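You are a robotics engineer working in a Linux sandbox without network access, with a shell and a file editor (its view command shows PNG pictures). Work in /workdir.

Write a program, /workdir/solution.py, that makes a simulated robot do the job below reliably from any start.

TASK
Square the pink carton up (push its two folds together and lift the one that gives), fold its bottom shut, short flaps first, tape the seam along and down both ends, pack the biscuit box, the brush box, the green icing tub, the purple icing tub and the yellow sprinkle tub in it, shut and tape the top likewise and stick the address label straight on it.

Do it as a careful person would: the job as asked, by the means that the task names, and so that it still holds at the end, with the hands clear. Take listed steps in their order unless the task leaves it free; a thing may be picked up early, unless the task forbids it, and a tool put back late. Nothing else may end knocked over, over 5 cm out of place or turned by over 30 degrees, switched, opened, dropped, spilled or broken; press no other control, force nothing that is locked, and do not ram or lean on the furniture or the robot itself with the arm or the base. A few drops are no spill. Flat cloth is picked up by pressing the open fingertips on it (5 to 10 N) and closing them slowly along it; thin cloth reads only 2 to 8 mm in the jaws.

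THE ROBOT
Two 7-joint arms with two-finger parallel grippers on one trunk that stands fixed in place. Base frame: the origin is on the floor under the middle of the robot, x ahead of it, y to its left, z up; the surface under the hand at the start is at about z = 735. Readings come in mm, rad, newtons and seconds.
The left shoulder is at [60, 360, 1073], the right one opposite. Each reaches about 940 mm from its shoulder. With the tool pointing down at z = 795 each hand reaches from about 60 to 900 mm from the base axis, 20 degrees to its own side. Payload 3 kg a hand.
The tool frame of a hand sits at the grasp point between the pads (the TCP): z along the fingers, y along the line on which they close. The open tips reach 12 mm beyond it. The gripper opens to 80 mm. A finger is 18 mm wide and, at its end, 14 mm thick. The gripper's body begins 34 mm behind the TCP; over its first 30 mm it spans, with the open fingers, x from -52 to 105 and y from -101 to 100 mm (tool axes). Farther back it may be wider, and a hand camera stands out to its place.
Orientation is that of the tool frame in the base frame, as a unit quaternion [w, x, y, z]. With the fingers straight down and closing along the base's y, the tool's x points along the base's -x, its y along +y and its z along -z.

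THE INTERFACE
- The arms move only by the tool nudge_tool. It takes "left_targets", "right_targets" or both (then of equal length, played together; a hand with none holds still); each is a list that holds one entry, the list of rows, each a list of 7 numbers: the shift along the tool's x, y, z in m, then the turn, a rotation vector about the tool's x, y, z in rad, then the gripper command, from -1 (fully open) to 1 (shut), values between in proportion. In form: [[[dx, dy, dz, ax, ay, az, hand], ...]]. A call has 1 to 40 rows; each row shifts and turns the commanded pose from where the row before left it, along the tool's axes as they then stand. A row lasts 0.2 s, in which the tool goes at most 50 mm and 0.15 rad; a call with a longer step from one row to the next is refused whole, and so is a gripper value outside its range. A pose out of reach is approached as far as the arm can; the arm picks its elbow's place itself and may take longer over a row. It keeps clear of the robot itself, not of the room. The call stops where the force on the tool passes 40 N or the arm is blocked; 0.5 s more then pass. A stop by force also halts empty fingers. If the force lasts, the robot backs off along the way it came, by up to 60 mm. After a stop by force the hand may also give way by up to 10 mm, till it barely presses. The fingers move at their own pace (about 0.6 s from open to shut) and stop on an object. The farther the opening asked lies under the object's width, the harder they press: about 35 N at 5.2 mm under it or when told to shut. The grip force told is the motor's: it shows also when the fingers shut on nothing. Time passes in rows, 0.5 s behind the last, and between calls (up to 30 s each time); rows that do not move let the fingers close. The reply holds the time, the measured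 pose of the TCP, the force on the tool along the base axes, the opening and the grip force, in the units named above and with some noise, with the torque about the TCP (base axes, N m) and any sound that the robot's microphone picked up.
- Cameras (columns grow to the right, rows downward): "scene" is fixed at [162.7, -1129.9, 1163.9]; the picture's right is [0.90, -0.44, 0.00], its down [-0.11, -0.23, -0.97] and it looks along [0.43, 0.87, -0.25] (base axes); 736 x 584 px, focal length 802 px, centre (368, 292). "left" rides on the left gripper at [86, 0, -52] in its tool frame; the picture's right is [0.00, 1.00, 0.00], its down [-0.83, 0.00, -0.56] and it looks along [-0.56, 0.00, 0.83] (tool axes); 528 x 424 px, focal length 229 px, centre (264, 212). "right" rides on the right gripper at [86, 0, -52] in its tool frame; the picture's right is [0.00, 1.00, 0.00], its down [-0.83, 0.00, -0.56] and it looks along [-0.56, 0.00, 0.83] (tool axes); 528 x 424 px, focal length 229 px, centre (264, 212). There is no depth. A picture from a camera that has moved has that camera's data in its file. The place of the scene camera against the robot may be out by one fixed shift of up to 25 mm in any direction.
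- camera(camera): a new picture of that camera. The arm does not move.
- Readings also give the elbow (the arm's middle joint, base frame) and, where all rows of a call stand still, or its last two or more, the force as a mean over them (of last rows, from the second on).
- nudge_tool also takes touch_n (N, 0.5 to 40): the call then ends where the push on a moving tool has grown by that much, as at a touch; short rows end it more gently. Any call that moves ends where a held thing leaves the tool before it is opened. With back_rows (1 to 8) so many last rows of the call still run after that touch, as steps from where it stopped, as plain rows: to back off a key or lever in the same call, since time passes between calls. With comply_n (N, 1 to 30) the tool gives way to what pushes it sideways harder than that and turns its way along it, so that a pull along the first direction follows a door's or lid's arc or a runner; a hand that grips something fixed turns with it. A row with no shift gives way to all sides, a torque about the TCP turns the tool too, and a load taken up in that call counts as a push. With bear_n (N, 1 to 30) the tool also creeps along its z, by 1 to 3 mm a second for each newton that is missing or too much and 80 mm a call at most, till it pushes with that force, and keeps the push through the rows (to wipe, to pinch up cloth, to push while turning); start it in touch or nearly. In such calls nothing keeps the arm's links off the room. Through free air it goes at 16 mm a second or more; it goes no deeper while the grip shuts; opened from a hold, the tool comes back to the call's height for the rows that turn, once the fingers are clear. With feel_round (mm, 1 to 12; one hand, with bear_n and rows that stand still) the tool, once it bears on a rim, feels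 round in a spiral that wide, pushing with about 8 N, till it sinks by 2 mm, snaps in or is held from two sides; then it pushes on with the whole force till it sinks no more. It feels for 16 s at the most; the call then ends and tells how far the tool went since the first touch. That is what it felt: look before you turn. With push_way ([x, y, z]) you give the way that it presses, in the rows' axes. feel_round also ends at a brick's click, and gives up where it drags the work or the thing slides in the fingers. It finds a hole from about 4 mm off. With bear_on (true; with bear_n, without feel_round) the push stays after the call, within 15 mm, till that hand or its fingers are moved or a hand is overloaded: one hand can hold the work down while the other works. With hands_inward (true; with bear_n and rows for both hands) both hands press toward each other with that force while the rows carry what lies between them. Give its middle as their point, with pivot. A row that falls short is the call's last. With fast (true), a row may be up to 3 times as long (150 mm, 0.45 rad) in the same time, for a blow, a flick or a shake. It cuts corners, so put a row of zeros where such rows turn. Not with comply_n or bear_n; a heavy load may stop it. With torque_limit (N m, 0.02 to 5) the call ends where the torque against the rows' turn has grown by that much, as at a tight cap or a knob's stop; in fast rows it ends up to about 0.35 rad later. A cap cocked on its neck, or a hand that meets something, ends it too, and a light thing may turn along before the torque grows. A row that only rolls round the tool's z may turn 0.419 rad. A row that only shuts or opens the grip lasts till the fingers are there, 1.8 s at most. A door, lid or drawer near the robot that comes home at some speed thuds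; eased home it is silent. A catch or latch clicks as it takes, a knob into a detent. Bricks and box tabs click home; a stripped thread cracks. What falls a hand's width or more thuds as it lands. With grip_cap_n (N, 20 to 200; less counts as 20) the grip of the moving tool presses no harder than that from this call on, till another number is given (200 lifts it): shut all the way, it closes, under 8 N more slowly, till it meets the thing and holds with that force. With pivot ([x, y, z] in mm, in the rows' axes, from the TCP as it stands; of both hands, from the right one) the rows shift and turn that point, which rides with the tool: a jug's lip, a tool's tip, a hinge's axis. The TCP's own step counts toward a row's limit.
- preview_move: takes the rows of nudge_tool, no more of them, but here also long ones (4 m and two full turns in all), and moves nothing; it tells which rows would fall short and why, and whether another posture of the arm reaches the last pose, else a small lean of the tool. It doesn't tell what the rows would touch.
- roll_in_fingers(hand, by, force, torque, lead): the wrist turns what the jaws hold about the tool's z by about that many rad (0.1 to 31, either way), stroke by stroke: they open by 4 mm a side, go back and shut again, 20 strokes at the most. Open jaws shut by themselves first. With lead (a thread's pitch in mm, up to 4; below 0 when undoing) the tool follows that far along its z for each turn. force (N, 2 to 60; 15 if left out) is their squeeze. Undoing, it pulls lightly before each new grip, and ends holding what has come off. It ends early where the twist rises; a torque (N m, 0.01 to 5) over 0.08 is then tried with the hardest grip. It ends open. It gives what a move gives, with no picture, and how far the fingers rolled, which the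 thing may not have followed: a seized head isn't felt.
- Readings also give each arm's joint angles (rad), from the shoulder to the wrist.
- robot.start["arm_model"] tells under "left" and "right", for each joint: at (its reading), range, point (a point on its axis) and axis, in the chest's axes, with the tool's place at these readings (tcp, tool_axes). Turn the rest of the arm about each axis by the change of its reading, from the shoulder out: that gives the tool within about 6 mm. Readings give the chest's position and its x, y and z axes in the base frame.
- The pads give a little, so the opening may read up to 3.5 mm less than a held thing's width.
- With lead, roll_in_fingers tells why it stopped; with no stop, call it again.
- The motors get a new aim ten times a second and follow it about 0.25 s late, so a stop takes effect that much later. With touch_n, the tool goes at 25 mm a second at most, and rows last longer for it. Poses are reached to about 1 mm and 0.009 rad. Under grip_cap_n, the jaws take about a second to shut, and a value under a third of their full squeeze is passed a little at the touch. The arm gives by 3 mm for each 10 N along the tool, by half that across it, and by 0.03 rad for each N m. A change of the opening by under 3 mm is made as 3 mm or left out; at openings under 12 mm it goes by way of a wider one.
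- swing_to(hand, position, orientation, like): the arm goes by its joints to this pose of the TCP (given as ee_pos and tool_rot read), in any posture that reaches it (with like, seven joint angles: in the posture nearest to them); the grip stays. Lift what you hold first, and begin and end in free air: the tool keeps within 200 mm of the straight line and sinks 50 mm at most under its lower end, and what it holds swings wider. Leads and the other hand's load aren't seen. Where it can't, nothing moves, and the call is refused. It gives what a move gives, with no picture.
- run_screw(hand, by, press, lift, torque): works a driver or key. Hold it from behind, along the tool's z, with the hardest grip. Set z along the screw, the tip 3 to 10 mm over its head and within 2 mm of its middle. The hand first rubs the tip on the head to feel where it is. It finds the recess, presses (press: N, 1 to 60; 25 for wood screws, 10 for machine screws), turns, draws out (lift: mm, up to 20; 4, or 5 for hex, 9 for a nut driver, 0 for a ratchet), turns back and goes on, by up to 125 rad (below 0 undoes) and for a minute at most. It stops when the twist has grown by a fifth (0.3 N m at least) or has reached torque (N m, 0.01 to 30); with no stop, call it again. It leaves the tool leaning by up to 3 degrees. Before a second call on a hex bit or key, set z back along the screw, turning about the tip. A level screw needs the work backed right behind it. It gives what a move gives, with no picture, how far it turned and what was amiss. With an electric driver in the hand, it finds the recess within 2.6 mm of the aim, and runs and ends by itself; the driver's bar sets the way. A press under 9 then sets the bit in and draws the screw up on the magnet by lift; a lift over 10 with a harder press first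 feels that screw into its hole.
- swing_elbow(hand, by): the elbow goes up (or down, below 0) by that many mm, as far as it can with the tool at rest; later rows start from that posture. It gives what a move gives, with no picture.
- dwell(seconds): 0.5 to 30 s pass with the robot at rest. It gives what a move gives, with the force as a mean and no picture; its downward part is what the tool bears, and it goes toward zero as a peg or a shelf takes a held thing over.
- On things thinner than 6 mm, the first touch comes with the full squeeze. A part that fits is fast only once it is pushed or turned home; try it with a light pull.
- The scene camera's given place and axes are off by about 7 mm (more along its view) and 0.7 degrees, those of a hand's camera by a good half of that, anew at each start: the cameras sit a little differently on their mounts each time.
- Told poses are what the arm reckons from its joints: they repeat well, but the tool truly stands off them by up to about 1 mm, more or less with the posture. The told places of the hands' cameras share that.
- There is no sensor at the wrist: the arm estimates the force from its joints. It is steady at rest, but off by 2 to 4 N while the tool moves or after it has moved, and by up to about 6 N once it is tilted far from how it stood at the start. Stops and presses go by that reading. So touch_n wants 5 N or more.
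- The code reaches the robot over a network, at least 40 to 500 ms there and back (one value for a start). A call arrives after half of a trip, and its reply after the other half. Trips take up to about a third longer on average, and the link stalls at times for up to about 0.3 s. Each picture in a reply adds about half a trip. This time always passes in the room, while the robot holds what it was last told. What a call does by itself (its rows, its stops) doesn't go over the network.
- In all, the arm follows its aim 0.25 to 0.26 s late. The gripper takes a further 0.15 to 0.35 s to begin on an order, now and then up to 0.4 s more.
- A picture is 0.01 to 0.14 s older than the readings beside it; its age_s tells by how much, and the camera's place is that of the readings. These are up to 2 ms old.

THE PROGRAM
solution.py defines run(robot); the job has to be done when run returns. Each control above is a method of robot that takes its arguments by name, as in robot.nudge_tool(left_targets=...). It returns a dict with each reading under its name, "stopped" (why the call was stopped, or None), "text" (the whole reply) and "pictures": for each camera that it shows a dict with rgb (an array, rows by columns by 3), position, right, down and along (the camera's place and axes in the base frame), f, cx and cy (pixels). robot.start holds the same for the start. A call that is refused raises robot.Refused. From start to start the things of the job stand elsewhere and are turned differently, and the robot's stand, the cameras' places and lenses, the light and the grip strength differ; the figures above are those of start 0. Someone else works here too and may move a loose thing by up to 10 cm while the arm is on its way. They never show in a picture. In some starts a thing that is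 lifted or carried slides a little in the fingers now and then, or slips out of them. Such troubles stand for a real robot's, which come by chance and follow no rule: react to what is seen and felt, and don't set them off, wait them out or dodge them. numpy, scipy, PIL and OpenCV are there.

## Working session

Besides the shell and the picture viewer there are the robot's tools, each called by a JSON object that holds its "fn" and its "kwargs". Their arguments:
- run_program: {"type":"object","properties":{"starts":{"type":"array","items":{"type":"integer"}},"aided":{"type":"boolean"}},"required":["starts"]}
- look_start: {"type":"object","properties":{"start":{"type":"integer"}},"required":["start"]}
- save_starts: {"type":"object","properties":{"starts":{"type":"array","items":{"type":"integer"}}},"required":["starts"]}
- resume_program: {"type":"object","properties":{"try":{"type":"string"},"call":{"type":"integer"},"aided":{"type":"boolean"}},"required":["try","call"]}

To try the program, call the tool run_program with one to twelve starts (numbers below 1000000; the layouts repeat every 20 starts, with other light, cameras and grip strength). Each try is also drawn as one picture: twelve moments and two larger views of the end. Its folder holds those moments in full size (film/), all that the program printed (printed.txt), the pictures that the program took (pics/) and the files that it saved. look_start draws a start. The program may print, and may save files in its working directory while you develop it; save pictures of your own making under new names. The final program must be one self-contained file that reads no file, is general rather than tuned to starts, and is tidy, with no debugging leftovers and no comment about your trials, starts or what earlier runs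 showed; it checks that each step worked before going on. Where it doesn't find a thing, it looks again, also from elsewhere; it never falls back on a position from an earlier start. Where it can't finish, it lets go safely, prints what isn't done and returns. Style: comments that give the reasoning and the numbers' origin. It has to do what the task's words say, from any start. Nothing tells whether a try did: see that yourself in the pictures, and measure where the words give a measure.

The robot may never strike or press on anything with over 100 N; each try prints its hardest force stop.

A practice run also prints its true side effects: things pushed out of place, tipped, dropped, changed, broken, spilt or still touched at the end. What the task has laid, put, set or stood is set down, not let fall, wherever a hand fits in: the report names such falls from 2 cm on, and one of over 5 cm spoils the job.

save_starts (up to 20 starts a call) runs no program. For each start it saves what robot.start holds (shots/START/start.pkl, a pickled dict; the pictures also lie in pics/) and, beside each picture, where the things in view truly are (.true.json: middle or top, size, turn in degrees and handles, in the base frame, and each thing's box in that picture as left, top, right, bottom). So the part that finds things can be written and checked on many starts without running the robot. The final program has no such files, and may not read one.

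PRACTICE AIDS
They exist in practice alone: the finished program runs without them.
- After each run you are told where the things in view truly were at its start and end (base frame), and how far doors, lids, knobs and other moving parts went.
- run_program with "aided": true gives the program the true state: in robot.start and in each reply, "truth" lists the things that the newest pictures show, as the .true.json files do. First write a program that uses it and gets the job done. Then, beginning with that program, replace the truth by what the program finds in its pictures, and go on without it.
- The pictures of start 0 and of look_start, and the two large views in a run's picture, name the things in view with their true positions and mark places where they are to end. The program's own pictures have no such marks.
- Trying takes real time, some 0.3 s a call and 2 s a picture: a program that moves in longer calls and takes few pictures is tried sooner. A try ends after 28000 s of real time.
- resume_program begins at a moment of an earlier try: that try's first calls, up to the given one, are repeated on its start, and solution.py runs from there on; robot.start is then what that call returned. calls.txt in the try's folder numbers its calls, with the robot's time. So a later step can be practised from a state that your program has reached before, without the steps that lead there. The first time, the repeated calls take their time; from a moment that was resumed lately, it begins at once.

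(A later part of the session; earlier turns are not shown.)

```bash
cd /workdir; cat src/a_base.py src/b_arm.py
```

```text
"""Makes up the pink carton, packs it, tapes it and labels it.

Things are found by fitting their known shapes to the edges of their colours in the three cameras. The arms
swing to each piece of work in postures that a model of them finds fit for the whole of it, and then follow
poses in the base frame. Each step of STEPS (at the end) checks its result by sight, sound or grip; after a
Trouble the hands withdraw, the work top is looked over anew, and the step does what is still missing.
"""
import re
from collections import Counter, namedtuple
from contextlib import suppress
from functools import partial
from itertools import product

import cv2
import numpy as np
from scipy.spatial.transform import Rotation

X, Y, Z = np.eye(3)
DOWN = np.diag([-1.0, 1.0, -1.0])      # tool axes with the fingers straight down
HANDS = ('left', 'right')
CAMERAS = ('scene', *HANDS)


class Trouble(Exception):
    """A step has not gone as meant; whoever catches this looks again before going on."""


class Refusal(Trouble):
    """The robot has refused a call, and nothing has moved."""


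# ---------------------------------------------------------------- geometry
# Lengths are mm and angles degrees. A pose is (position, matrix of axes); a way is a list of poses.

def vec(*v):
    return np.array(v, float)


def unit(v):
    return np.asarray(v, float) / np.linalg.norm(v)


def sind(a):
    return np.sin(np.radians(a))


def cosd(a):
    return np.cos(np.radians(a))


def wrap(angle, period=360):
    return (angle + period / 2) % period - period / 2


def rot(axis, angle):
    return Rotation.from_rotvec(unit(axis) * np.radians(angle)).as_matrix()


def frame(z, x):
    """Axes with this z, and with their x as near to the given one as can be."""
    z = unit(z)
    x = unit(x - z * np.dot(x, z))
    return np.column_stack([x, np.cross(z, x), z])


def shifted(pose, by):
    return pose[0] + by, pose[1]


def slid(pose, slide):
    """The pose for a hand whose load has slid between the pads: along the tool's x and z, and about its y."""
    return pose[0] + pose[1] @ vec(slide[0], 0, slide[1]), pose[1] @ rot(Y, slide[2])


def steps_between(a, b, step, turn):
    """How many steps of at most `step` mm and `turn` rad lead from one pose to the other."""
    angle = Rotation.from_matrix(a[1].T @ b[1]).magnitude()
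    return int(max(1, np.ceil(max(np.linalg.norm(b[0] - a[0]) / step, angle / turn) - 1e-6)))


def between(a, b, n):
    spin = Rotation.from_matrix(a[1].T @ b[1]).as_rotvec()
    return [(a[0] + (b[0] - a[0]) * k, a[1] @ Rotation.from_rotvec(spin * k).as_matrix())
            for k in np.arange(1, n + 1) / n]


def filled(ways, step, turn):
    """The hands' ways (of equal length) with poses put in between, still in step with each other."""
    out = {hand: [way[0]] for hand, way in ways.items()}
    for k in range(1, len(next(iter(ways.values())))):
        n = max(steps_between(way[k - 1], way[k], step, turn) for way in ways.values())
        for hand, way in ways.items():
            out[hand] += between(way[k - 1], way[k], n)
    return out


def part(ways, start, stop=None):
    return {hand: way[start:stop] for hand, way in ways.items()}


def joined(stages):
    return {hand: [pose for ways in stages.values() for pose in ways[hand]] for hand in HANDS}


def paired(moments):
    """A list of (left pose, right pose) as the two hands' ways."""
    return {hand: [m[i] for m in moments] for i, hand in enumerate(HANDS)}


# ---------------------------------------------------------------- the arms

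class Arm:
    """One arm's kinematics from robot.start['arm_model'], for many postures at once."""

    LINK_RADII = vec(65, 70, 60, 58, 36, 50, 55)       # upper arm, elbow, then along the forearm
    # Balls (x, y, z, radius; tool axes) that wrap the wrist, the gripper's body, its camera and the fingers.
    HAND = np.array([[0, 0, -240, 46], [0, 0, -207, 52], [0, 0, -160, 46], [0, 0, -115, 44]]
                    + [[0, y, -110, 28] for y in (-62, 62)] + [[0, y, -66, 33] for y in (-72, -36, 0, 36, 72)]
                    + [[86, 0, -52, 20], [55, 0, -78, 12], [-36, 0, -66, 18]] + [[0, y, -5, 18] for y in (-45, 45)], float)
    WRIST, GRIPPER, FINGERS, LOAD = 7, 11, 21, 23      # where each part begins among the balls of the whole arm
    STRETCHED = vec(-9, -9, -9, 0.65, -9, -9, -9)      # with less bend in the elbow, under 3 mm of reach are left

    def __init__(self, model, chest, side):
        self.side = side
        self.zero, self.limits = np.array(model['at']), np.array(model['range'])
        self.points, self.axes = np.array(model['point']) + chest, np.array([unit(a) for a in model['axis']])
        self.tcp, self.tool = np.array(model['tcp']) + chest, np.array(model['tool_axes']).T
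        self.cross = np.array([np.cross(np.eye(3), a) for a in self.axes])
        self.load = np.zeros((0, 4))                   # balls round what the hand holds

    def forward(self, q):
        d = (q - self.zero)[:, :, None, None]
        turns = np.eye(3) + np.sin(d) * self.cross + (1 - np.cos(d)) * (self.cross @ self.cross)
        R, t = np.tile(np.eye(3), (len(q), 1, 1)), np.zeros((len(q), 3))
        points, axes = np.empty((len(q), 7, 3)), np.empty((len(q), 7, 3))
        for i in range(7):
            points[:, i], axes[:, i] = R @ self.points[i] + t, R @ self.axes[i]
            R = R @ turns[:, i]
            t = points[:, i] - R @ self.points[i]
        return R @ self.tcp + t, R @ self.tool, points, axes

    def inverse(self, pose, q, rounds=3):
        """Damped least-motion steps toward the pose, as the robot takes them; also the error left."""
        for k in range(rounds + 1):
            p, R, points, axes = self.forward(q)
            e = np.hstack([(pose[0] - p) / 300, Rotation.from_matrix(pose[1] @ R.transpose(0, 2, 1)).as_rotvec()])
            error = np.abs(e).max(1)
            if k == rounds or error.max() < 2e-3:
                return q, error
            J = np.concatenate([np.cross(axes, p[:, None] - points) / 300, axes], 2)
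            dq = (J @ np.linalg.solve(J.transpose(0, 2, 1) @ J + 1e-3 * np.eye(6), e[..., None]))[..., 0]
            q = np.clip(q + dq * np.minimum(1, 0.4 / (np.abs(dq).max(1, keepdims=True) + 1e-9)), *self.limits.T)

    def postures(self, pose, now):
        """Distinct postures that reach the pose, from seeds near the present one and spread widely."""
        rng = np.random.default_rng(0)
        q = rng.uniform([-1.0, -0.6, -1.0, 1.2, -2.3, -0.3, -3.4], [1.4, 1.0, 1.0, 2.8, 2.3, 2.8, 1.9], (90, 7))
        q[0], q[1:20] = now, now + rng.normal(0, 0.3, (19, 7))
        q, error = self.inverse(pose, np.clip(q, *self.limits.T), 40)
        kept = []
        for one in q[error < 3e-3]:
            if all(np.abs(one - other).max() > 0.12 for other in kept):
                kept.append(one)
        return np.array(kept).reshape(-1, 7)

    def follow(self, q, way):
        track = []
        for pose in way:
            q, error = self.inverse(pose, q)
            track.append((q, error))
        return map(np.array, zip(*track))

    def balls(self, q):
        """Balls (x, y, z, radius) round the links, the hand and the load."""
        p, R, points, axes = self.forward(q.reshape(-1, 7))
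        elbow, wrist, beam = points[:, 3], points[:, 4], -self.side * 80 * axes[:, 5]
        forearm = 384 * np.sign(np.sum(axes[:, 4] * (wrist - elbow), 1, keepdims=True)) * axes[:, 4]
        links = np.stack([(points[:, 1] + 2 * points[:, 2]) / 3, elbow, wrist - 0.8 * forearm, wrist - 0.55 * forearm,
                          wrist - 0.28 * forearm + beam, wrist + beam, wrist], 1)
        carried = np.vstack([self.HAND, self.load])
        middles = np.concatenate([links, p[:, None] + carried[:, :3] @ R.transpose(0, 2, 1)], 1)
        radii = np.broadcast_to(np.r_[self.LINK_RADII, carried[:, 3]][:, None], (*middles.shape[:2], 1))
        return np.concatenate([middles, radii], 2).reshape(*q.shape[:-1], -1, 4)


def gap_between(a, b, grippers=False):
    """Least gap between two arms' balls. Grippers and loads, placed on purpose, may be left out against each other."""
    a, b = a[..., :, None, :], b[..., None, :, :]
    gaps = np.linalg.norm(a[..., :3] - b[..., :3], axis=-1) - a[..., 3] - b[..., 3]
    if not grippers:
        gaps[..., Arm.GRIPPER:, Arm.GRIPPER:] = np.inf
    return gaps.min((-1, -2))


def gap_to_blocks(balls, blocks):
    """Least gap to blocks that stand on the work top: (x, y, yaw, half length, half width, top, corner radius)."""
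    x, y, z, r = np.moveaxis(balls, -1, 0)
    gaps = np.full(x.shape, 500.0)
    for bx, by, yaw, length, width, top, corner in blocks:
        along, across = (x - bx) * cosd(yaw) + (y - by) * sind(yaw), (y - by) * cosd(yaw) - (x - bx) * sind(yaw)
        along, across = np.abs(along) - length + corner, np.abs(across) - width + corner
        aside = np.hypot(np.maximum(along, 0), np.maximum(across, 0)) + np.minimum(np.maximum(along, across), 0) - corner
        inside = np.minimum(np.maximum(aside, z - top), 0)
        gaps = np.minimum(gaps, np.hypot(np.maximum(aside, 0), np.maximum(z - top, 0)) + inside)
    return (gaps - r).min(-1)


def hand_balls(way, opening):
    """Small balls over fingers, body, camera, back plate and wrist, at each pose of the way."""
    shape = np.array([[0, side * (opening / 2 + y), z, 9] for side in (1, -1) for y, z in ((6, 4), (9, -10), (14, -25))]
                     + [[x, y, z, r] for wide, z, r in ((14, -40, 6), (22, -70, 10), (18, -95, 10)) for x in (wide, -wide)
                        for y in np.linspace(r - 101, 101 - r, 11)]
                     + [[92, 0, -61, 21], [55, 0, -78, 10]] + [[-48, y, z, 5] for y in (14, -14) for z in (-55, -84)]
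                     + Arm.HAND[Arm.HAND[:, 2] < -100].tolist())
    return np.vstack([np.c_[p + shape[:, :3] @ R.T, shape[:, 3]] for p, R in way])


def gap_to_room(balls, blocks):
    """Least gap to the wall on the left, to the trunk and, for the links, to what stands on the work top."""
    x, y, z, r = np.moveaxis(balls, -1, 0)
    links = (np.minimum(510 - y, z - TABLE) - r)[..., :Arm.WRIST]      # they stray from the plan by up to 25 mm
    return np.min([(np.minimum(535 - y, np.hypot(x + 20, y) - 115) - r).min(-1), links.min(-1),
                   gap_to_blocks(balls[..., :Arm.WRIST, :], blocks)], 0)


def plan(arms, now, ways, blocks, stay=(), alone=False):
    """Postures to begin the ways in, best first, as (score, {hand: joint angles}).

    The robot keeps its posture along rows, so the start has to suit the whole way. The score is the
    least of: room to the joints' limits in rad, gaps in 100 mm, and a penalty for poses out of reach.
    Hands in `stay` keep the posture they have; with `alone` the other arm will be out of the way.
    """
    ways, found = filled(ways, 40, 0.15), {}
    for hand, arm in arms.items():
        if hand not in ways:
            found[hand] = now[hand][None], np.ones(1), np.zeros(1), arm.balls(now[hand][None])[None]
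            continue
        q = now[hand][None] if hand in stay else arm.postures(ways[hand][0], now[hand])
        if not len(q):
            return []
        track, error = arm.follow(q, ways[hand])
        balls = arm.balls(track)
        room = np.minimum(track - np.maximum(arm.limits[:, 0], Arm.STRETCHED), arm.limits[:, 1] - track).min((0, 2))
        score = np.min([room - 10 * np.maximum(error.max(0) - 0.01, 0), gap_to_room(balls, blocks).min(0) / 100,
                        (balls[:, :, 1, 2].min(0) - 1050) / 300], 0)
        # With the first and third axes in line, the robot shares the turn between them up to 0.65 rad otherwise than asked.
        in_line = np.abs(q[:, 1]) < 0.1
        score = np.where(np.abs(q[:, None] - q).max(2) <= 0.65 * np.outer(in_line, in_line), score, np.inf).min(1)
        # A short swing that does not dip on its way from rest, a smooth track and an upright elbow are liked.
        heights = arm.forward(np.linspace(arm.zero, q, 6).reshape(-1, 7))[0][:, 2].reshape(6, -1)
        cost = (0.02 * np.linalg.norm(q - now[hand], axis=1) + np.maximum(heights[::5].min(0) - heights.min(0) - 30, 0) / 300
                + 0.1 * np.abs(np.diff(track, axis=0, append=track[-1:])).max((0, 2))
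                + 0.03 * np.abs(track[:, :, [0, 2]]).mean((0, 2)))
        best = np.argsort(cost - np.minimum(score, 0.35))[:12]
        found[hand] = q[best], score[best], cost[best], balls[::2, best]
    (ql, sl, cl, bl), (qr, sr, cr, br) = found['left'], found['right']
    apart = 1 if alone else gap_between(bl[:, :, None], br[:, None]).min(0) / 100
    scores = np.array(np.broadcast_arrays(sl[:, None], sr, apart))
    score = scores.min(0)
    merit = np.minimum(score, 0.3) + 0.5 * np.minimum(scores, 0.35).sum(0) - cl[:, None] - cr
    order = zip(*np.unravel_index(np.argsort(-merit, axis=None), merit.shape))
    return [(score[i, j], {'left': ql[i], 'right': qr[j]}) for i, j in order]


Hold = namedtuple('Hold', 'name place grip')       # a thing, where it stood, and the hand's pose that took it there
HOME = {'left': (vec(480, 300, 1140), DOWN), 'right': (vec(480, -300, 1140), DOWN)}     # with a view of the work
PARK = {'left': (vec(580, 420, 1200), DOWN), 'right': (vec(580, -420, 1200), DOWN)}     # out of the other's way


def other(hand):
    return HANDS[hand == 'left']


class Bot:
    """The robot, moved by poses in the base frame, and what it knows of the work."""

    def __init__(self, robot):
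        self.robot, self.reading, self.heard = robot, dict(robot.start), Counter()
        chest = np.array(robot.start['chest position'])
        self.arms = {hand: Arm(robot.start['arm_model'][hand], chest, side) for hand, side in zip(HANDS, (1, -1))}
        self.aim = {hand: self.pose(hand) for hand in HANDS}
        self.opening = {hand: 80 for hand in HANDS}
        self.mounts, self.casts, self.lessons = {camera: np.zeros(6) for camera in CAMERAS}, {}, 0
        self.tube = self.box = self.edge = None        # the carton lying or standing; the work top's near edge
        self.places, self.blocks = {}, {}              # what stands about, by name: (x, y, yaw) and the room it takes
        self.held, self.packed = {}, []                # a Hold by hand; what has gone into or onto the carton
        self.gun_place = None                          # where the tape gun is to be put back, while it is away

    def get(self, hand, what):
        return np.array(self.reading[f'{hand}_{what}'], float)

    def pose(self, hand):
        w, x, y, z = self.get(hand, 'tool_rot')
        return self.get(hand, 'ee_pos'), Rotation.from_quat([x, y, z, w]).as_matrix()

    def balls(self, hand):
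        return self.arms[hand].balls(self.get(hand, 'joint angles'))

    def call(self, control, **arguments):
        try:
            reply = getattr(self.robot, control)(**arguments)
        except self.robot.Refused as refusal:
            raise Refusal(f'{control} refused: {refusal}')
        self.reading.update(reply)
        for sounds in re.findall(r'heard: (.*)', reply['text']):
            self.heard.update(sounds.split(', '))
        if slip := re.search(r'(left|right) hand\): the held thing left', reply['stopped'] or ''):
            self.aim = {hand: self.pose(hand) for hand in HANDS}
            raise Trouble(f'the {self.unload(slip[1])} has slipped out of the hand')
        return reply

    def go(self, ways, step=40, turn=0.13, still=0, jaws=None, **options):
        """Follows the ways by rows of at most `step` mm and `turn` rad, then rests for `still` rows.

        Returns True where a touch that was asked for ended the move; any other stop is a Trouble.
        """
        ways = filled({hand: [self.aim[hand], *way] for hand, way in ways.items()}, step, turn)
        rows = {}
        for hand, way in ways.items():
            way += way[-1:] * still
            if jaws is not None:
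                self.opening[hand] = jaws
            rows[hand] = [[*map(float, R.T @ (q - p) / 1000), *map(float, Rotation.from_matrix(R.T @ Q).as_rotvec()),
                           float(1 - self.opening[hand] / 40)] for (p, R), (q, Q) in zip(way, way[1:])]
        for i in range(0, len(rows[hand]), 40):
            reply = self.call('nudge_tool', **{f'{hand}_targets': [rows[hand][i:i + 40]] for hand in ways}, **options)
            if reply['stopped'] or 'out of reach' in reply['text']:
                self.aim.update({hand: self.pose(hand) for hand in ways})
                if reply['stopped'] and 'touch_n' in options:
                    return True
                raise Trouble(reply['stopped'] or 'a pose was out of reach')
        self.aim.update({hand: way[-1] for hand, way in ways.items()})
        return False

    def move(self, hand, *way, **how):
        return self.go({hand: way}, **how)

    def shift(self, hand, by, **how):
        return self.move(hand, shifted(self.aim[hand], by), **how)

    def jaws(self, hand, opening, still=4, **options):
        self.move(hand, self.aim[hand], jaws=opening, still=still, **options)

    def take(self, hand, name, width, balls):
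        """Shuts the jaws on a thing; lets go again unless they read about its width. `balls` wrap it, in tool axes."""
        opening = self.opening[hand]
        self.jaws(hand, 0)
        if not -5 < self.get(hand, 'grip_width') - width < 3:          # the pads give by up to 3.5 mm
            self.jaws(hand, opening)
            raise Trouble(f'the {name} is not between the fingers')
        self.held[hand], self.arms[hand].load = Hold(name, self.places[name], self.aim[hand]), balls
        del self.blocks[name]

    def check_hold(self, hand):
        if self.get(hand, 'grip_width') < 8:
            raise Trouble(f'the {self.unload(hand)} has slipped out of the hand')

    def unload(self, hand):
        """Notes that the hand is empty, and tells what it held."""
        self.arms[hand].load = np.zeros((0, 4))
        return self.held.pop(hand).name if hand in self.held else 'load'

    def let_go(self, hand, opening):
        self.jaws(hand, opening)
        self.unload(hand)

    def drag(self, hand, start, end):
        """Slides a flat thing under the two fingertips, which press on it with some 10 N."""
        self.move(hand, shifted(start, 20 * Z))
        if not self.move(hand, shifted(start, -6 * Z), step=4, touch_n=7):
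            raise Trouble('the fingertips meet nothing')
        down = (self.aim[hand][0][2] - start[0][2] - 3.5) * Z
        self.move(hand, shifted(start, down), shifted(end, down), step=5, turn=0.03, still=2)
        self.move(hand, shifted(end, 200 * Z))

    def dwell(self, seconds):
        self.call('dwell', seconds=seconds)

    def clutter(self, *but):
        return [block for name, blocks in self.blocks.items() if name not in ('carton', *but) for block in blocks]

    def options(self, ways, **how):
        return plan(self.arms, {hand: self.get(hand, 'joint angles') for hand in HANDS}, ways, self.clutter(), **how)

    def score(self, ways, **how):
        options = self.options(ways, **how)
        return options[0][0] if options else -9

    def ready(self, ways, jaws=None, stay=(), alone=False):
        """Swings to the first poses of the ways, in postures that suit the whole of them."""
        firsts = {hand: way[0] for hand, way in ways.items() if hand not in stay}
        for _ in range(3):
            options = self.options(ways, stay=stay, alone=alone)
            if not options:
                raise Trouble('no posture reaches the place')
            if jaws is not None and any(self.opening[hand] != jaws for hand in firsts):
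                self.go({hand: [self.aim[hand]] for hand in firsts}, jaws=jaws)
            self.travel(firsts, options)
            # The robot may land in another posture than was asked for; a further, short swing mends that.
            wanted, got = options[0][0], self.score(ways, stay=HANDS, alone=alone)
            if got > min(wanted, 0.15) - 0.05:
                return
        if got < min(wanted, 0) - 0.1:
            raise Trouble('the arms do not get into postures that suit')

    def travel(self, poses, options):
        """Swings the hands to these poses, in the best of the postures that have a clear route, else any route."""
        refused = {hand: [] for hand in poses}
        options = options[:1] * 2 + options[:40]           # the best posture is worth more than one route
        good = [(-10, posture) for score, posture in options[:10] if score > min(options[0][0], 0.12) - 0.02]
        for least, posture in good + [(-np.inf, posture) for _, posture in options]:
            waiting = [hand for hand, pose in poses.items() if steps_between(self.aim[hand], pose, 2, 0.02) > 1
                       or np.abs(posture[hand] - self.get(hand, 'joint angles')).max() > 0.05]
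            while waiting:
                routes = [(*self.route(hand, poses[hand], posture[hand], refused[hand]), hand) for hand in waiting]
                gap, route, hand = max(routes, key=lambda r: r[0])
                if gap < least or not all(r[1] for r in routes):
                    break
                if not all(self.leg(hand, *leg, gap, refused[hand]) for leg in route):
                    break
                waiting.remove(hand)
            else:
                return
        raise Trouble('the arms find no way to their places')

    def route(self, hand, pose, posture, refused):
        """The least gap on the best route there, and its swings as (pose, posture); none of them has been refused yet.

        A swing goes evenly by the joints. Where that is not clear, it is made higher up or by way of the rest pose.
        """
        arm, now = self.arms[hand], self.get(hand, 'joint angles')
        neighbour, blocks = self.balls(other(hand)), self.clutter() + self.blocks.get('carton', [])

        def leg(pose, near):
            return pose, arm.inverse(pose, near[None], 20)[0][0]

        def gap(route):
            stops = [now] + [q for _, q in route]
            gaps = [25]
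            for a, b in zip(stops, stops[1:]):
                track = np.linspace(a, b, 16)[1:-1]
                balls, heights = arm.balls(track), arm.forward(np.vstack([a, b, track]))[0][:, 2]
                gaps += [gap_to_blocks(balls, blocks).min(), gap_between(balls, neighbour, True).min(),
                         gap_to_room(balls, blocks).min() + 15, heights[2:].min() - heights[:2].min() + 60]
            return min(gaps)

        def untried(route):
            stops = [now] + [q for _, q in route]
            return all(np.abs(np.r_[a, b] - ends).max() > 0.1 for a, b in zip(stops, stops[1:]) for ends in refused)

        goal, rest = (pose, posture), leg(HOME[hand], arm.zero)
        up = leg(shifted(self.aim[hand], np.clip(1260 - self.aim[hand][0][2], 0, 110) * Z), now)
        over = leg(shifted(pose, 110 * Z), posture)
        routes = [[rest, goal], [up, rest, goal]]
        if all(np.abs(posture - ends[7:]).max() > 0.5 for ends in refused):
            routes += [[goal], [up, goal]]
        routes += [[*route[:-1], over, goal] for route in routes]
        if np.abs(rest[1] - now).max() < 0.1:
            routes = [[leg for leg in route if leg is not rest] for route in routes]
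        return max(((gap(route), route) for route in routes if untried(route)), key=lambda r: r[0] - 2 * len(r[1]),
                   default=(0, []))

    def leg(self, hand, pose, posture, gap, refused):
        """One leg of a route. The robot does not always find a distant posture: a clear leg is then made in short swings."""
        now = self.get(hand, 'joint angles')
        stops = np.linspace(now, posture, int(np.abs(posture - now).max() / 0.3) + 2)[1:]
        poses = [*zip(*self.arms[hand].forward(stops)[:2])][:-1] + [pose]
        if self.swing(hand, pose, posture) or gap > 10 and all(self.swing(hand, *stop) for stop in zip(poses, stops)):
            return True
        refused.append(np.r_[now, posture])
        return False

    def swing(self, hand, pose, posture):
        x, y, z, w = map(float, Rotation.from_matrix(pose[1]).as_quat())
        try:
            reply = self.call('swing_to', hand=hand, position=pose[0].tolist(), orientation=[w, x, y, z],
                              like=posture.tolist())
        except Refusal:
            return False
        self.aim[hand] = self.pose(hand)
        if reply['stopped']:
            raise Trouble(reply['stopped'])
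        return True

    def withdraw(self):
        """Lifts the hands straight up out of whatever they are in: empty ones first, and of those the higher one."""
        self.aim = {hand: self.pose(hand) for hand in HANDS}
        clear = max([TABLE + 200] + [block[5] + 70 for block in self.blocks.get('carton', [])])
        for _ in range(2):
            for hand in sorted(HANDS, key=lambda hand: (hand in self.held, -self.aim[hand][0][2])):
                with suppress(Trouble):                    # as high as it goes; the swing from there checks its way
                    self.lift(hand, clear + 130 * (hand in self.held))
            self.part_arms()

    def lift(self, hand, height):
        """Straight up toward this height, as far as the other arm leaves room."""
        arm, rises = self.arms[hand], np.arange(0, max(height - self.aim[hand][0][2], 0) + 10, 15)
        track, _ = arm.follow(self.get(hand, 'joint angles')[None], [shifted(self.aim[hand], rise * Z) for rise in rises])
        gaps = gap_between(arm.balls(track[:, 0]), self.balls(other(hand)), True)
        if rise := rises[np.logical_and.accumulate(gaps > min(gaps[0] - 2, 10))][-1]:
            self.shift(hand, rise * Z, step=15)

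    def part_arms(self):
        """Where the arms are too close for a swing, steps one hand at a time the way that frees them most."""
        def gaps(hand, by):
            arm, blocks = self.arms[hand], self.clutter() + self.blocks.get('carton', [])
            q, error = arm.inverse(shifted(self.aim[hand], by), self.get(hand, 'joint angles')[None], 10)
            balls = arm.balls(q[0])
            room = min(gap_to_blocks(balls, blocks), gap_to_room(balls, blocks), 20) - 1e3 * error[0]
            return gap_between(balls, self.balls(other(hand)), True), room

        def merit(hand, by):
            (apart, room), (_, before) = gaps(hand, by), gaps(hand, 0 * by)
            return apart + 2 * min(room - before, 0)

        steps = [(hand, 30 * unit(by)) for hand in HANDS for by in (X, -X, Y, -Y, Z, X + Z, Z - X, Y + Z, Z - Y)]
        for _ in range(8):
            if gaps('left', 0 * Z)[0] < 35:
                with suppress(Trouble):
                    self.shift(*max(steps, key=lambda step: merit(*step)), step=10)

    def rest(self, places, *hands):
        """Swings the hands to their places of rest, HOME or PARK."""
        away = [hand for hand in hands or HANDS if steps_between(self.aim[hand], places[hand], 5, 0.1) > 1]
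        if away:
            self.ready({hand: [places[hand]] for hand in away})

    def home(self, *hands):
        self.rest(HOME, *hands)

    def park(self, *hands):
        self.rest(PARK, *hands)
```

```bash
cd /workdir; cat src/c_vision.py src/d_eyes.py
```

```text
# ---------------------------------------------------------------- pictures

# Hue, how far it may stray, least and most saturation, and least brightness against the grey work top.
COLOURS = {'pink': (343, 15, 0.11, 0.62, 0.12), 'red': (3, 8, 0.42, 1, 0.2), 'orange': (30, 11, 0.42, 1, 0.25),
           'yellow': (53, 13, 0.42, 1, 0.4), 'green': (109, 25, 0.25, 1, 0.25), 'blue': (218, 15, 0.28, 1, 0.3),
           'purple': (273, 20, 0.22, 1, 0.25), 'cream': (45, 17, 0.09, 0.5, 0.3), 'white': (0, 180, 0, 0.1, 1.25)}


def grid(xs, ys, z):
    x, y = np.meshgrid(xs, ys)
    return np.stack([x, y, np.full(x.shape, z)], -1)


def sample(image, at, outside=0):
    at = np.clip(at, -9999, 9999).astype(np.float32)
    return cv2.remap(image, at[..., 0], at[..., 1], cv2.INTER_LINEAR, borderValue=outside)


class View:
    """A picture, white-balanced on the work top, with the parts known that the robot itself hides.

    `mount` is how far the camera sits off its told place: a shift in mm and a turn in degrees, in its own axes.
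    """

    def __init__(self, camera, picture, mount, balls, cast):
        self.camera, self.mount = camera, mount
        self.eye, self.axes = np.array(picture['position']), np.array([picture[k] for k in ('right', 'down', 'along')]).T
        self.f, self.centre = picture['f'], vec(picture['cx'], picture['cy']) - 0.5
        rgb = np.asarray(picture['rgb'], np.float32)
        self.clear = np.ones(rgb.shape[:2], np.float32)
        self.clear[int(self.centre[1] + 0.78 * self.f):] = 0           # the gripper's body, in a hand's picture
        for at, depth, radius in zip(*self.project(balls[:, :3]), balls[:, 3]):
            # A ball off the axis is drawn out by the wide lens.
            wide = self.f * radius / max(depth, radius) * np.hypot(1, np.linalg.norm(at - self.centre) / self.f / 1.4)
            if depth > radius and np.abs(at).max() < 2000:
                cv2.circle(self.clear, tuple(map(int, at)), int(wide + 3), 0, -1)
        at = self.project(grid(np.arange(380, 760, 6), np.arange(-450, 450, 6), TABLE))[0]
        top = sample(rgb, at)[sample(self.clear, at) > 0.99]
        top = top[(top.min(1) > 45) & (top.max(1) < 250)]

        def greys(cast):
            return (top / cast)[np.ptp(top / cast, axis=1) < 0.07 * (top / cast).max(1)]

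        if cast is None:                               # a camera keeps its tint; only its exposure changes
            # Tints are warm or cold, so green lies about midway between red and blue: that leaves out the pink.
            plain = top[np.abs(np.log(top) @ vec(-0.5, 1, -0.5)) < 0.12]
            cast = np.median(plain / plain[:, 1:2], 0)
            cast = cast * np.median(greys(cast), 0)
        self.cast = cast * (np.median(greys(cast)) if len(greys(cast)) > 200 else 1)
        self.burnt = 255 / self.cast[1:].max()         # white is clipped, and has to stay white
        self.rgb = np.minimum(rgb / self.cast, self.burnt).astype(np.float32)
        # Red clips first. It is made good from the other two: pink has some 7 % more blue than green, cream has less.
        red, green, blue = np.moveaxis(self.rgb, -1, 0)
        smooth = cv2.GaussianBlur(rgb, (0, 0), 1.2)
        excess = smooth[..., 2] / (smooth[..., 1] + 1) * self.cast[1] / self.cast[2] - 1
        pink = (smooth[..., 0] > 248) & (smooth[..., 1] < 245) & (excess > 0.045) & (excess < 0.2)
        whole = np.where(pink, 1.35 * green, green + np.maximum(green - blue, 0) / 3)
        np.maximum(red, whole * (rgb[..., 0] > 245), out=red)
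        self.hsv = cv2.cvtColor(cv2.GaussianBlur(self.rgb, (0, 0), 0.7), cv2.COLOR_RGB2HSV)
        self.masks = {}

    def project(self, points, mount=None):
        mount = self.mount if mount is None else mount
        local = ((points - self.eye) @ self.axes - mount[:3]) @ Rotation.from_rotvec(np.radians(mount[3:])).as_matrix()
        return self.centre + self.f * local[..., :2] / np.maximum(local[..., 2:], 5), local[..., 2]

    def mask(self, colour):
        if colour not in self.masks:
            hue, stray, least, most, bright = COLOURS[colour]
            h, s, v = np.moveaxis(self.hsv, -1, 0)
            if colour in ('yellow', 'green', 'blue', 'purple'):        # glare washes these glossy things out
                least = np.where(v > min(1.15, 0.92 * self.burnt), 0.6 * least, least)
            found = (np.abs(wrap(h - hue)) <= stray) & (s >= least) & (s <= most) & (v > min(bright, 0.92 * self.burnt))
            if colour == 'cream':                                      # in strong light it fades to white
                found |= (s < least) & (v > min(1.4, 0.95 * self.burnt))
            # Closing covers the print on things.
            self.masks[colour] = cv2.morphologyEx(found.astype(np.float32), cv2.MORPH_CLOSE, np.ones((5, 5)))
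        return self.masks[colour]

    def share(self, colour, points):
        """How many of the points can be seen, and which share of those has the colour."""
        at = self.project(points.reshape(1, -1, 3))[0]
        seen = sample(self.clear, at) > 0.99
        return seen.sum(), sample(self.mask(colour), at)[seen].sum() / max(seen.sum(), 1)

    def draw(self, solids):
        """What convex solids cover of the picture; also their vertices' pixels and depths, and which make their hulls."""
        corners, depth = self.project(np.vstack(solids))
        corners = np.clip(corners, -3000, 3000).astype(np.float32)
        covered, hulls, first = np.zeros_like(self.clear), [], 0
        for solid in solids:
            hulls.append(first + cv2.convexHull(corners[first:first + len(solid)], returnPoints=False)[:, 0])
            cv2.fillConvexPoly(covered, np.rint(corners[hulls[-1]] * 16).astype(np.int32), 1, shift=4)
            first += len(solid)
        return covered, corners, depth, hulls

    def outline(self, solids, gap):
        """Points on the solids' outline: the two vertices that each lies between, how far along, and the normal."""
        (covered, corners, depth, hulls), edges = self.draw(solids), []
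        for hull in hulls:
            for i, j in zip(hull, np.roll(hull, -1)):
                run = corners[j] - corners[i]
                length = np.linalg.norm(run)
                if length > 1 and min(depth[i], depth[j]) > 20:
                    n = int(np.clip(length / 5, 1, 40))
                    edges += [(i, j, (k + 0.5) / n, run[1] / length, -run[0] / length) for k in range(n)]
        edges = np.array(edges).reshape(-1, 5)
        at = self.project(on_edges(solids, edges))[0][:, None] + edges[:, None, 3:] * vec(-gap, 0, 2.5, gap + 2)[:, None]
        if len(edges):
            keep = (sample(covered, at)[:, 2:].max(1) < 0.5) & (sample(self.clear, at).min(1) > 0.99)
            edges, at = edges[keep], at[keep]
        return edges, at[:, 1]

    def edges(self, colour, at, normals, reach):
        """How far along each normal the colour ends, in pixels; nan where it does not within `reach`."""
        wide = max(3, reach // 2)
        steps = np.arange(-reach - wide + 0.5, reach + wide)
        sums = np.cumsum(sample(self.mask(colour), at[:, None] + normals[:, None] * steps[:, None]), 1)
        sums = np.c_[np.zeros(len(at)), sums]
        fall = (2 * sums[:, wide:-wide] - sums[:, :-2 * wide] - sums[:, 2 * wide:]) / wide
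        best = np.argmax(fall - 0.2 * np.abs(np.linspace(-1, 1, 2 * reach + 1)), 1)
        found = best - reach
        # Blur is even-handed in the pixels' values, so the fine place is where half of their change is made.
        # Hue counts for more than brightness there, since shadows lie along edges.
        profile = sample(self.rgb, at[:, None] + normals[:, None] * (found[:, None] + np.arange(-3.5, 4))[..., None])
        profile -= profile[:, -2:].mean(1, keepdims=True)
        change = profile[:, :2].mean(1, keepdims=True)
        tint = change - 0.9 * change.mean(2, keepdims=True)
        fine = np.clip(np.sum(profile * tint, 2) / (np.sum(change * tint, 2) + 1e-6), 0, 1)[:, 1:-1].sum(1) - 3
        return np.where(fall[np.arange(len(at)), best] > 0.5, found + fine, np.nan)


def on_edges(solids, edges):
    corners, k = np.vstack(solids), edges[:, 2:3]
    return corners[edges[:, 0].astype(int)] * (1 - k) + corners[edges[:, 1].astype(int)] * k


def fit(views, shape, guess, doubt, reach=12, loose=None):
    """Moves a shape till its outline lies on the edges of its colour in all views.

    `shape(numbers, eye)` gives {colour: convex solids}; `doubt` is how far off each guessed number may be.
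    `loose` tells the same of camera mounts that are to be fitted along. Returns the numbers, the share of
    the visible outline that was met, and how many points that is.
    """
    loose, n = loose or {}, len(guess)
    mounts = {view.camera: view.mount for view in views if view.camera in loose}
    prior = np.concatenate([guess, *mounts.values()]).astype(float)
    doubt = np.concatenate([doubt, *(loose[camera] for camera in mounts)])
    x = prior.copy()

    def places(x, marks):
        """Where the outline's points lie along their normals, in pixels."""
        out = []
        for view, colour, edges in marks:
            mount = x[n:].reshape(-1, 6)[list(mounts).index(view.camera)] if view.camera in mounts else None
            out.append(np.sum(view.project(on_edges(shape(x[:n], view.eye)[colour], edges), mount)[0] * edges[:, 3:], 1))
        return np.concatenate(out)

    for span in [r for r in (30, 30, 20, 20, 12, 12, 7, 4, 3) if r <= reach]:
        marks, offsets = [], []
        for view in views:
            for colour, solids in shape(x[:n], view.eye).items():
                edges, at = view.outline(solids, min(span, 6))
                if len(edges):
                    # The shapes are good to a millimetre at best, so from near by that is the unit, not a pixel.
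                    zoom = max(1, view.f / np.linalg.norm(np.vstack(solids).mean(0) - view.eye))
                    offsets.append(view.edges(colour, at, edges[:, 3:] * zoom, span))
                    marks.append((view, colour, edges * vec(1, 1, 1, 1 / zoom, 1 / zoom)))
        if not marks:
            return x[:n], 0, 0
        offsets, here = np.concatenate(offsets), places(x, marks)
        found = np.isfinite(offsets)
        slopes = np.array([(places(x + 0.01 * step, marks) - here) / 0.01 for step in np.eye(len(x))]).T[found]
        move = np.zeros(len(x))
        for scale in span * vec(1, 0.5, 0.25, 0.25):
            # Neighbouring points share their errors, so each counts as if it were good to 2 pixels only.
            weights = 0.25 / (1 + ((offsets[found] - slopes @ move) / scale) ** 2) ** 2
            move = np.linalg.solve(slopes.T * weights @ slopes + np.diag(doubt ** -2),
                                   slopes.T * weights @ offsets[found] + (prior - x) / doubt ** 2)
        x += move
        for k, mount in enumerate(mounts.values()):
            mount[:] = x[n + 6 * k:n + 6 * k + 6]
    met = np.sum(np.abs(offsets[found] - slopes @ move) < 2)
    return x[:n], met / len(offsets), met


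def grope(views, shape, guess, spans):
    """Shifts each number in turn, by up to its span at a time, so that the shape covers most pink and least else."""
    worth = [view.clear * (view.mask('pink') - 0.5) for view in views]

    def merit(numbers):
        covers = sum(np.vdot(view.draw(shape(numbers, view.eye)['pink'])[0], pixels) for view, pixels in zip(views, worth))
        return covers - 200 * np.sum(np.abs(numbers - guess) / (spans + 1e-6))

    numbers = np.array(guess, float)
    for scale in (1, 1, 0.5, 0.25):
        for step in np.diag(spans)[spans > 0]:
            tries = numbers + scale * np.linspace(-1, 1, 7)[:, None] * step
            tries[:, 4:] = np.clip(tries[:, 4:], -80, 92)          # where flaps can be
            numbers = max(tries, key=merit)
    return numbers


def search(views, colour, z, length, width, yaws, count=3):
    """The likeliest (x, y, yaw) for a patch of this colour and size at this height, with none of it round about."""
    cell = max(3, width // 16)
    xs, ys = np.arange(180, 960, cell), np.arange(-640, 640, cell)
    votes, voters = 0, 0.5
    for view in views:
        at = view.project(grid(xs, ys, z))[0]
        seen = sample(view.clear, at)
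        votes, voters = votes + seen * sample(view.mask(colour), at), voters + seen
    patch, scores = (votes / voters).astype(np.float32), []
    steps = np.arange(-(length // cell), length // cell + 1) * cell * 1.0
    for yaw in yaws:
        along, across, _ = np.moveaxis(np.abs(grid(steps, steps, 0) @ rot(Z, yaw)), -1, 0)
        beyond = np.maximum(along - length / 2, across - width / 2)
        inside, around = beyond < 0, (beyond > 0) & (beyond < 6 * cell)
        scores.append(cv2.filter2D(patch, -1, inside / inside.sum() - around / around.sum()))
    scores, places = np.array(scores), []
    for _ in range(count):
        k, i, j = np.unravel_index(scores.argmax(), scores.shape)
        if scores[k, i, j] > 0.12:
            places.append(vec(xs[j], ys[i], yaws[k]))
        scores[:, max(i - 10, 0):i + 11, max(j - 10, 0):j + 11] = 0
    return places


# ---------------------------------------------------------------- shapes, as convex solids

def cuboid(place, length, width, low, high, ahead=0, aside=0):
    corners = [(ahead + i * length / 2, aside + j * width / 2, z) for i in (-1, 1) for j in (-1, 1) for z in (low, high)]
    return np.array(corners) @ rot(Z, place[2]).T + vec(*place[:2], TABLE)


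def cylinder(place, radius, low, high, ahead=0, aside=0):
    ring = [(ahead + radius * cosd(a), aside + radius * sind(a), z) for a in range(0, 360, 10) for z in (low, high)]
    return np.array(ring) @ rot(Z, place[2]).T + vec(*place[:2], TABLE)


def carton_faces(middle, along, across, axis, skew, ends, eye):
    """The faces of the carton's walls and flaps that are turned to the eye; the cut edges are not pink.

    `ends` gives, for the end that `axis` points to and for the other, the flaps' angles in the order of SIDES.
    The small allowances are measured from pictures: walls overlap at the corners, and slots part the flaps.
    """
    slant = across * cosd(skew) + along * sind(skew)
    walls = [(side * LENGTH / 2 * along, side * (along * cosd(skew) - across * sind(skew)), slant, WIDTH / 2, 48.7)
             for side in (1, -1)] + [(side * WIDTH / 2 * slant, side * across, along, LENGTH / 2, 52) for side in (1, -1)]
    faces = []

    def add(crease, run, half, normal):
        crease = crease + np.sign((eye - crease) @ normal) * normal
        faces.append(np.array([crease - half, crease + half, crease + half + run, crease - half + run]))

    for k, (at, out, way, half, hinge) in enumerate(walls):
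        at = middle + at + CARD / 2 * out
        add(at - 52 * axis, 104 * axis, (half + 2.5) * way, out)
        for up, angles in zip((axis, -axis), ends):
            run, normal = up * cosd(angles[k]) - out * sind(angles[k]), out * cosd(angles[k]) + up * sind(angles[k])
            add(at + hinge * up + out - normal, FLAP * run, (half - 1.8) * way, normal)
    return {'pink': faces}


def tube_shape(numbers, eye):
    tube = Tube(*numbers)
    middle = tube.fold + (LENGTH + WIDTH * cosd(tube.theta)) / 2 * tube.u + (CARD + WIDTH / 2 * sind(tube.theta)) * Z
    return carton_faces(middle, tube.u, Z, tube.v, 90 - tube.theta, np.zeros((2, 4)), eye)


def box_shape(upright):
    def shape(numbers, eye):
        box = Box(*numbers[:3], upright)
        middle = box.rim - (53.2 if upright else 51.1) * Z
        return carton_faces(middle, box.s, box.f, Z, numbers[3], (numbers[4:], [90 * upright] * 4), eye)

    return shape


def goods_shape(name):
    length, width, height, colour = GOODS[name]
    if length == width:
        return lambda place, eye: {colour: [cylinder(place, 23.8, 0, 34.2)]}
    return lambda place, eye: {colour: [cuboid(place, length, width, 0, height)]}


def gun_shape(place, eye):
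    """The handle, the hub and the roll of the lying tape gun."""
    return {'red': [cuboid(place, 128, 20.7, 15.3, 43.4, 6.5), cylinder(place, 35, 53, 53.7, 130.5, 27.2)],
            'orange': [cylinder(place, 53.2, 5, 54.2, 130.5, 27.2)]}


def label_shape(height):
    return lambda place, eye: {'white': [cuboid(place, LABEL_LENGTH, LABEL_WIDTH, height - TABLE, height - TABLE)]}


# ---------------------------------------------------------------- finding things

# How far the cameras may sit off their told places (mm, degrees), as the maker gives it.
MOUNT_DOUBT = {'scene': vec(12, 12, 12, 0.7, 0.7, 0.7), **dict.fromkeys(HANDS, vec(3, 3, 3, 0.35, 0.35, 0.35))}
FINGER_BALLS = ((6, 5, 11), (8, -5, 12), (13, -15, 13), (20, -25, 14), (26, -33, 14))      # outward, z, radius


def look(b, *cameras, loads=True):
    """New views; the arms are blanked out in them, and with `loads` what the hands hold."""
    views = []
    for camera in cameras or CAMERAS:
        picture, balls = b.call('camera', camera=camera)['pictures'][camera], []
        for hand in HANDS:
            (p, R), half = b.pose(hand), b.get(hand, 'grip_width') / 2
            balls += [[*(p + R @ vec(0, side * (half + y), z)), r] for side in (1, -1) for y, z, r in FINGER_BALLS]
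            whole = b.balls(hand)
            balls += [*whole[:Arm.FINGERS]] * (hand != camera) + [*whole[Arm.LOAD:]] * loads
        views.append(View(camera, picture, b.mounts[camera], np.array(balls), b.casts.get(camera)))
        b.casts[camera] = views[-1].cast
    return views


def best_fit(views, shape, guesses, doubt, least):
    """The numbers that explain most of the outline, from the guesses in turn; None if under `least` of it is met."""
    best, most = None, 0
    for guess in guesses:
        numbers, share, count = fit(views, shape, guess, doubt, 20)
        if share > least and count > 15 and share ** 2 * count > most:
            best, most = numbers, share ** 2 * count
            if share > 0.75:
                break
    return best


def find_carton(b, views):
    """Fits the carton, lying or standing, beginning with how it is thought to be. Returns False if it is not seen."""
    if b.box:
        shape, guess = box_shape(b.box.upright), b.box.numbers()
        free = guess[4:] < 85                          # shut flaps do not show in the outline
        doubt, spans = np.r_[30, 30, 10, 1.5, np.where(free, 15, 0.1)], np.r_[75, 75, 15, 0, 60 * free]
    else:
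        shape, guess = tube_shape, b.tube and b.tube.numbers()
        doubt, spans = vec(30, 30, 10, 20), vec(75, 75, 15, 45)

    def guesses():
        if guess is not None:
            yield guess
            yield grope(views, shape, guess, spans * (np.arange(len(spans)) < 3))
            yield grope(views, shape, guess, spans)
        if not b.box:
            for x, y, yaw in search(views, 'pink', TABLE + 6, LENGTH + WIDTH, WALL + 2 * FLAP, np.arange(-180, 0, 5), 1):
                yield vec(x - 180 * cosd(yaw), y - 180 * sind(yaw), yaw, FLAT)

    # Before the cameras' mounts are known, the views disagree by several pixels.
    numbers = best_fit(views, shape, guesses(), doubt, 0.5 if b.lessons else 0.25)
    if numbers is None:
        return False
    if 0 < b.lessons < 7 and len(views) == 3 and (b.box or numbers[3] > 80):
        # The opened carton has depth, so the first looks at it tell more of the mounts than the flat one did.
        numbers = fit(views, shape, numbers, doubt, 7, {camera: 0.3 * MOUNT_DOUBT[camera] for camera in CAMERAS})[0]
        b.lessons += 1
    if b.box:
        b.box = Box(*numbers[:3], b.box.upright, numbers[3], numbers[4:])
    else:
        b.tube = Tube(*numbers[:3], numbers[3] if numbers[3] > 6 else FLAT)      # the fit is off by up to 2 degrees
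    b.blocks['carton'] = (b.box or b.tube).blocks()
    return True


def see_carton(b, *cameras):
    """The carton as it is now. Where it is not as it was thought to be, it may still be moving: then look once more."""
    for _ in range(4):
        before = (b.box or b.tube).numbers()
        if not find_carton(b, look(b, *cameras)):
            raise Trouble('the carton is not seen')
        if np.hypot(*((b.box or b.tube).numbers() - before)[:2]) < 10:
            break
    return b.box or b.tube


def sought(name):
    """A loose thing's shape, then the colour, height, length and width of the patch by which it is first found."""
    if name == 'tape gun':
        return gun_shape, 'red', TABLE + 43, 128, 24
    if name == 'label':
        return label_shape(FEEDER_TOP), 'white', FEEDER_TOP, LABEL_LENGTH, LABEL_WIDTH
    length, width, height, colour = GOODS[name]
    return goods_shape(name), colour, TABLE + height, length, width


def note(b, name, place):
    def block(ahead, aside, *size):
        return *(place[:2] + rot(Z, place[2])[:2, :2] @ vec(ahead, aside)), place[2], *size

    b.places[name] = place
    if name == 'tape gun':                             # handle, roll and head
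        b.blocks[name] = [block(10, 0, 70, 14, TABLE + 45, 5), block(133, 27, 53, 53, TABLE + 58, 53),
                          block(215, -15, 33, 30, TABLE + 58, 10)]
    elif name == 'label':                              # with its feeder
        b.blocks[name] = [block(14, 0, 71, 60, FEEDER_TOP, 0)]
    else:
        length, width, height, _ = GOODS[name]
        b.blocks[name] = [block(0, 0, length / 2, width / 2, TABLE + height, width / 2 * (length == width))]


def find(b, name, views):
    """Fits a loose thing, where it was or else wherever its colour shows. The label points away from the robot."""
    shape, colour, height, length, width = sought(name)

    def scaled(numbers, eye):
        # From near by, a few millimetres of doubt in the camera's height make some percent of the size.
        return {colour: [solid + (solid - vec(*numbers[:2], 0)) * vec(1, 1, 0) * numbers[3] / 100 for solid in solids]
                for colour, solids in shape(numbers[:3], eye).items()}

    def guesses(views):
        if name in b.places:
            yield np.r_[b.places[name], 0]
        for place in search(views, colour, height, length, width, np.arange(-90, 90, 8) if length > width else [0]):
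            yield np.r_[place, 0]
            if name == 'tape gun':                     # once dropped, it may point any way
                yield np.r_[place + vec(0, 0, 180), 0]

    # Pale patches abound, so they have to fit better. What other things hide from most views has to fit well in one.
    attempts = [(views, 0.62 if colour in ('cream', 'white') else 0.45)] + [([view], 0.8) for view in views[:0:-1]]
    for some, least in attempts:
        if (numbers := best_fit(some, scaled, guesses(some), vec(30, 30, 20, 1.5), least)) is not None:
            note(b, name, numbers[:3])
            return True
    return False


def close_in(b, hand, name, way_for):
    """Comes down by all but the last pose of the thing's way, looking from each. Returns the way as it is then."""
    for stage in range(len(way_for(b.places[name])) - 1):
        for _ in range(3):
            before = b.places[name]
            b.move(hand, way_for(before)[stage], step=30)
            if not find(b, name, look(b, hand)):
                raise Trouble(f'the {name} is not seen')
            off = np.hypot(*(b.places[name] - before)[:2])
            if off > 20:
                raise Trouble(f'the {name} has been moved')
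            if off < 6:
                break
    return way_for(b.places[name])


def viewpoints(b):
    """Both hands' poses for looking the work over; the first two are turned so that errors of the mounts show."""
    x, y = b.blocks['carton'][0][:2] if 'carton' in b.blocks else (HOME['left'][0][0], 0)
    lift = 0 if b.lessons == 0 else 70
    for ahead, aside, z, turn in ((-20, 190, 1040, 70), (90, 190, 1010, -35), (130, 250, 1100, 0), (-60, 380, 1100, 30)):
        yield {hand: [(vec(np.clip(x + ahead, 430, 730), np.clip(y + side * aside, -430, 400), z + lift),
                       rot(Z, -side * turn) @ DOWN)] for hand, side in zip(HANDS, (1, -1))}


def learn_mounts(b, views):
    """Finds how the cameras really sit, from the one flat carton that all the views have to agree on."""
    numbers, share, _ = fit(views, tube_shape, np.r_[b.tube.numbers()[:3], FLAT], vec(30, 30, 10, 0.01), 20, MOUNT_DOUBT)
    if share < 0.72:
        b.mounts = {camera: np.zeros(6) for camera in CAMERAS}
        raise Trouble('the pictures of the carton do not agree')
    b.tube, b.lessons = Tube(*numbers[:3], FLAT), 1
    b.edge = (b.tube.fold + 180 * b.tube.u)[0] - 150       # the work top reaches at least as near as the flat carton


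def survey(b):
    """Finds the carton and all that stands about it, from as many places as that takes."""
    b.home()
    views = look(b)
    missing = ['carton', *(name for name in (*GOODS, 'tape gun', 'label') if name not in b.packed)]
    if find_carton(b, views):
        missing.remove('carton')
    for k, ways in enumerate([*viewpoints(b), None]):
        if b.lessons or k >= 2:
            if 'carton' in missing and find_carton(b, views):
                missing.remove('carton')
            if not b.lessons and 'carton' not in missing:
                learn_mounts(b, views)
            missing = [name for name in missing if name == 'carton' or not find(b, name, views)]
        if not missing or not ways:
            break
        b.ready(ways)
        views += look(b, *HANDS)
    # A thing that is only hidden now is looked at anyway before it is taken.
    if unseen := [name for name in missing if name not in b.places]:
        raise Trouble('not found: ' + ', '.join(unseen))
```

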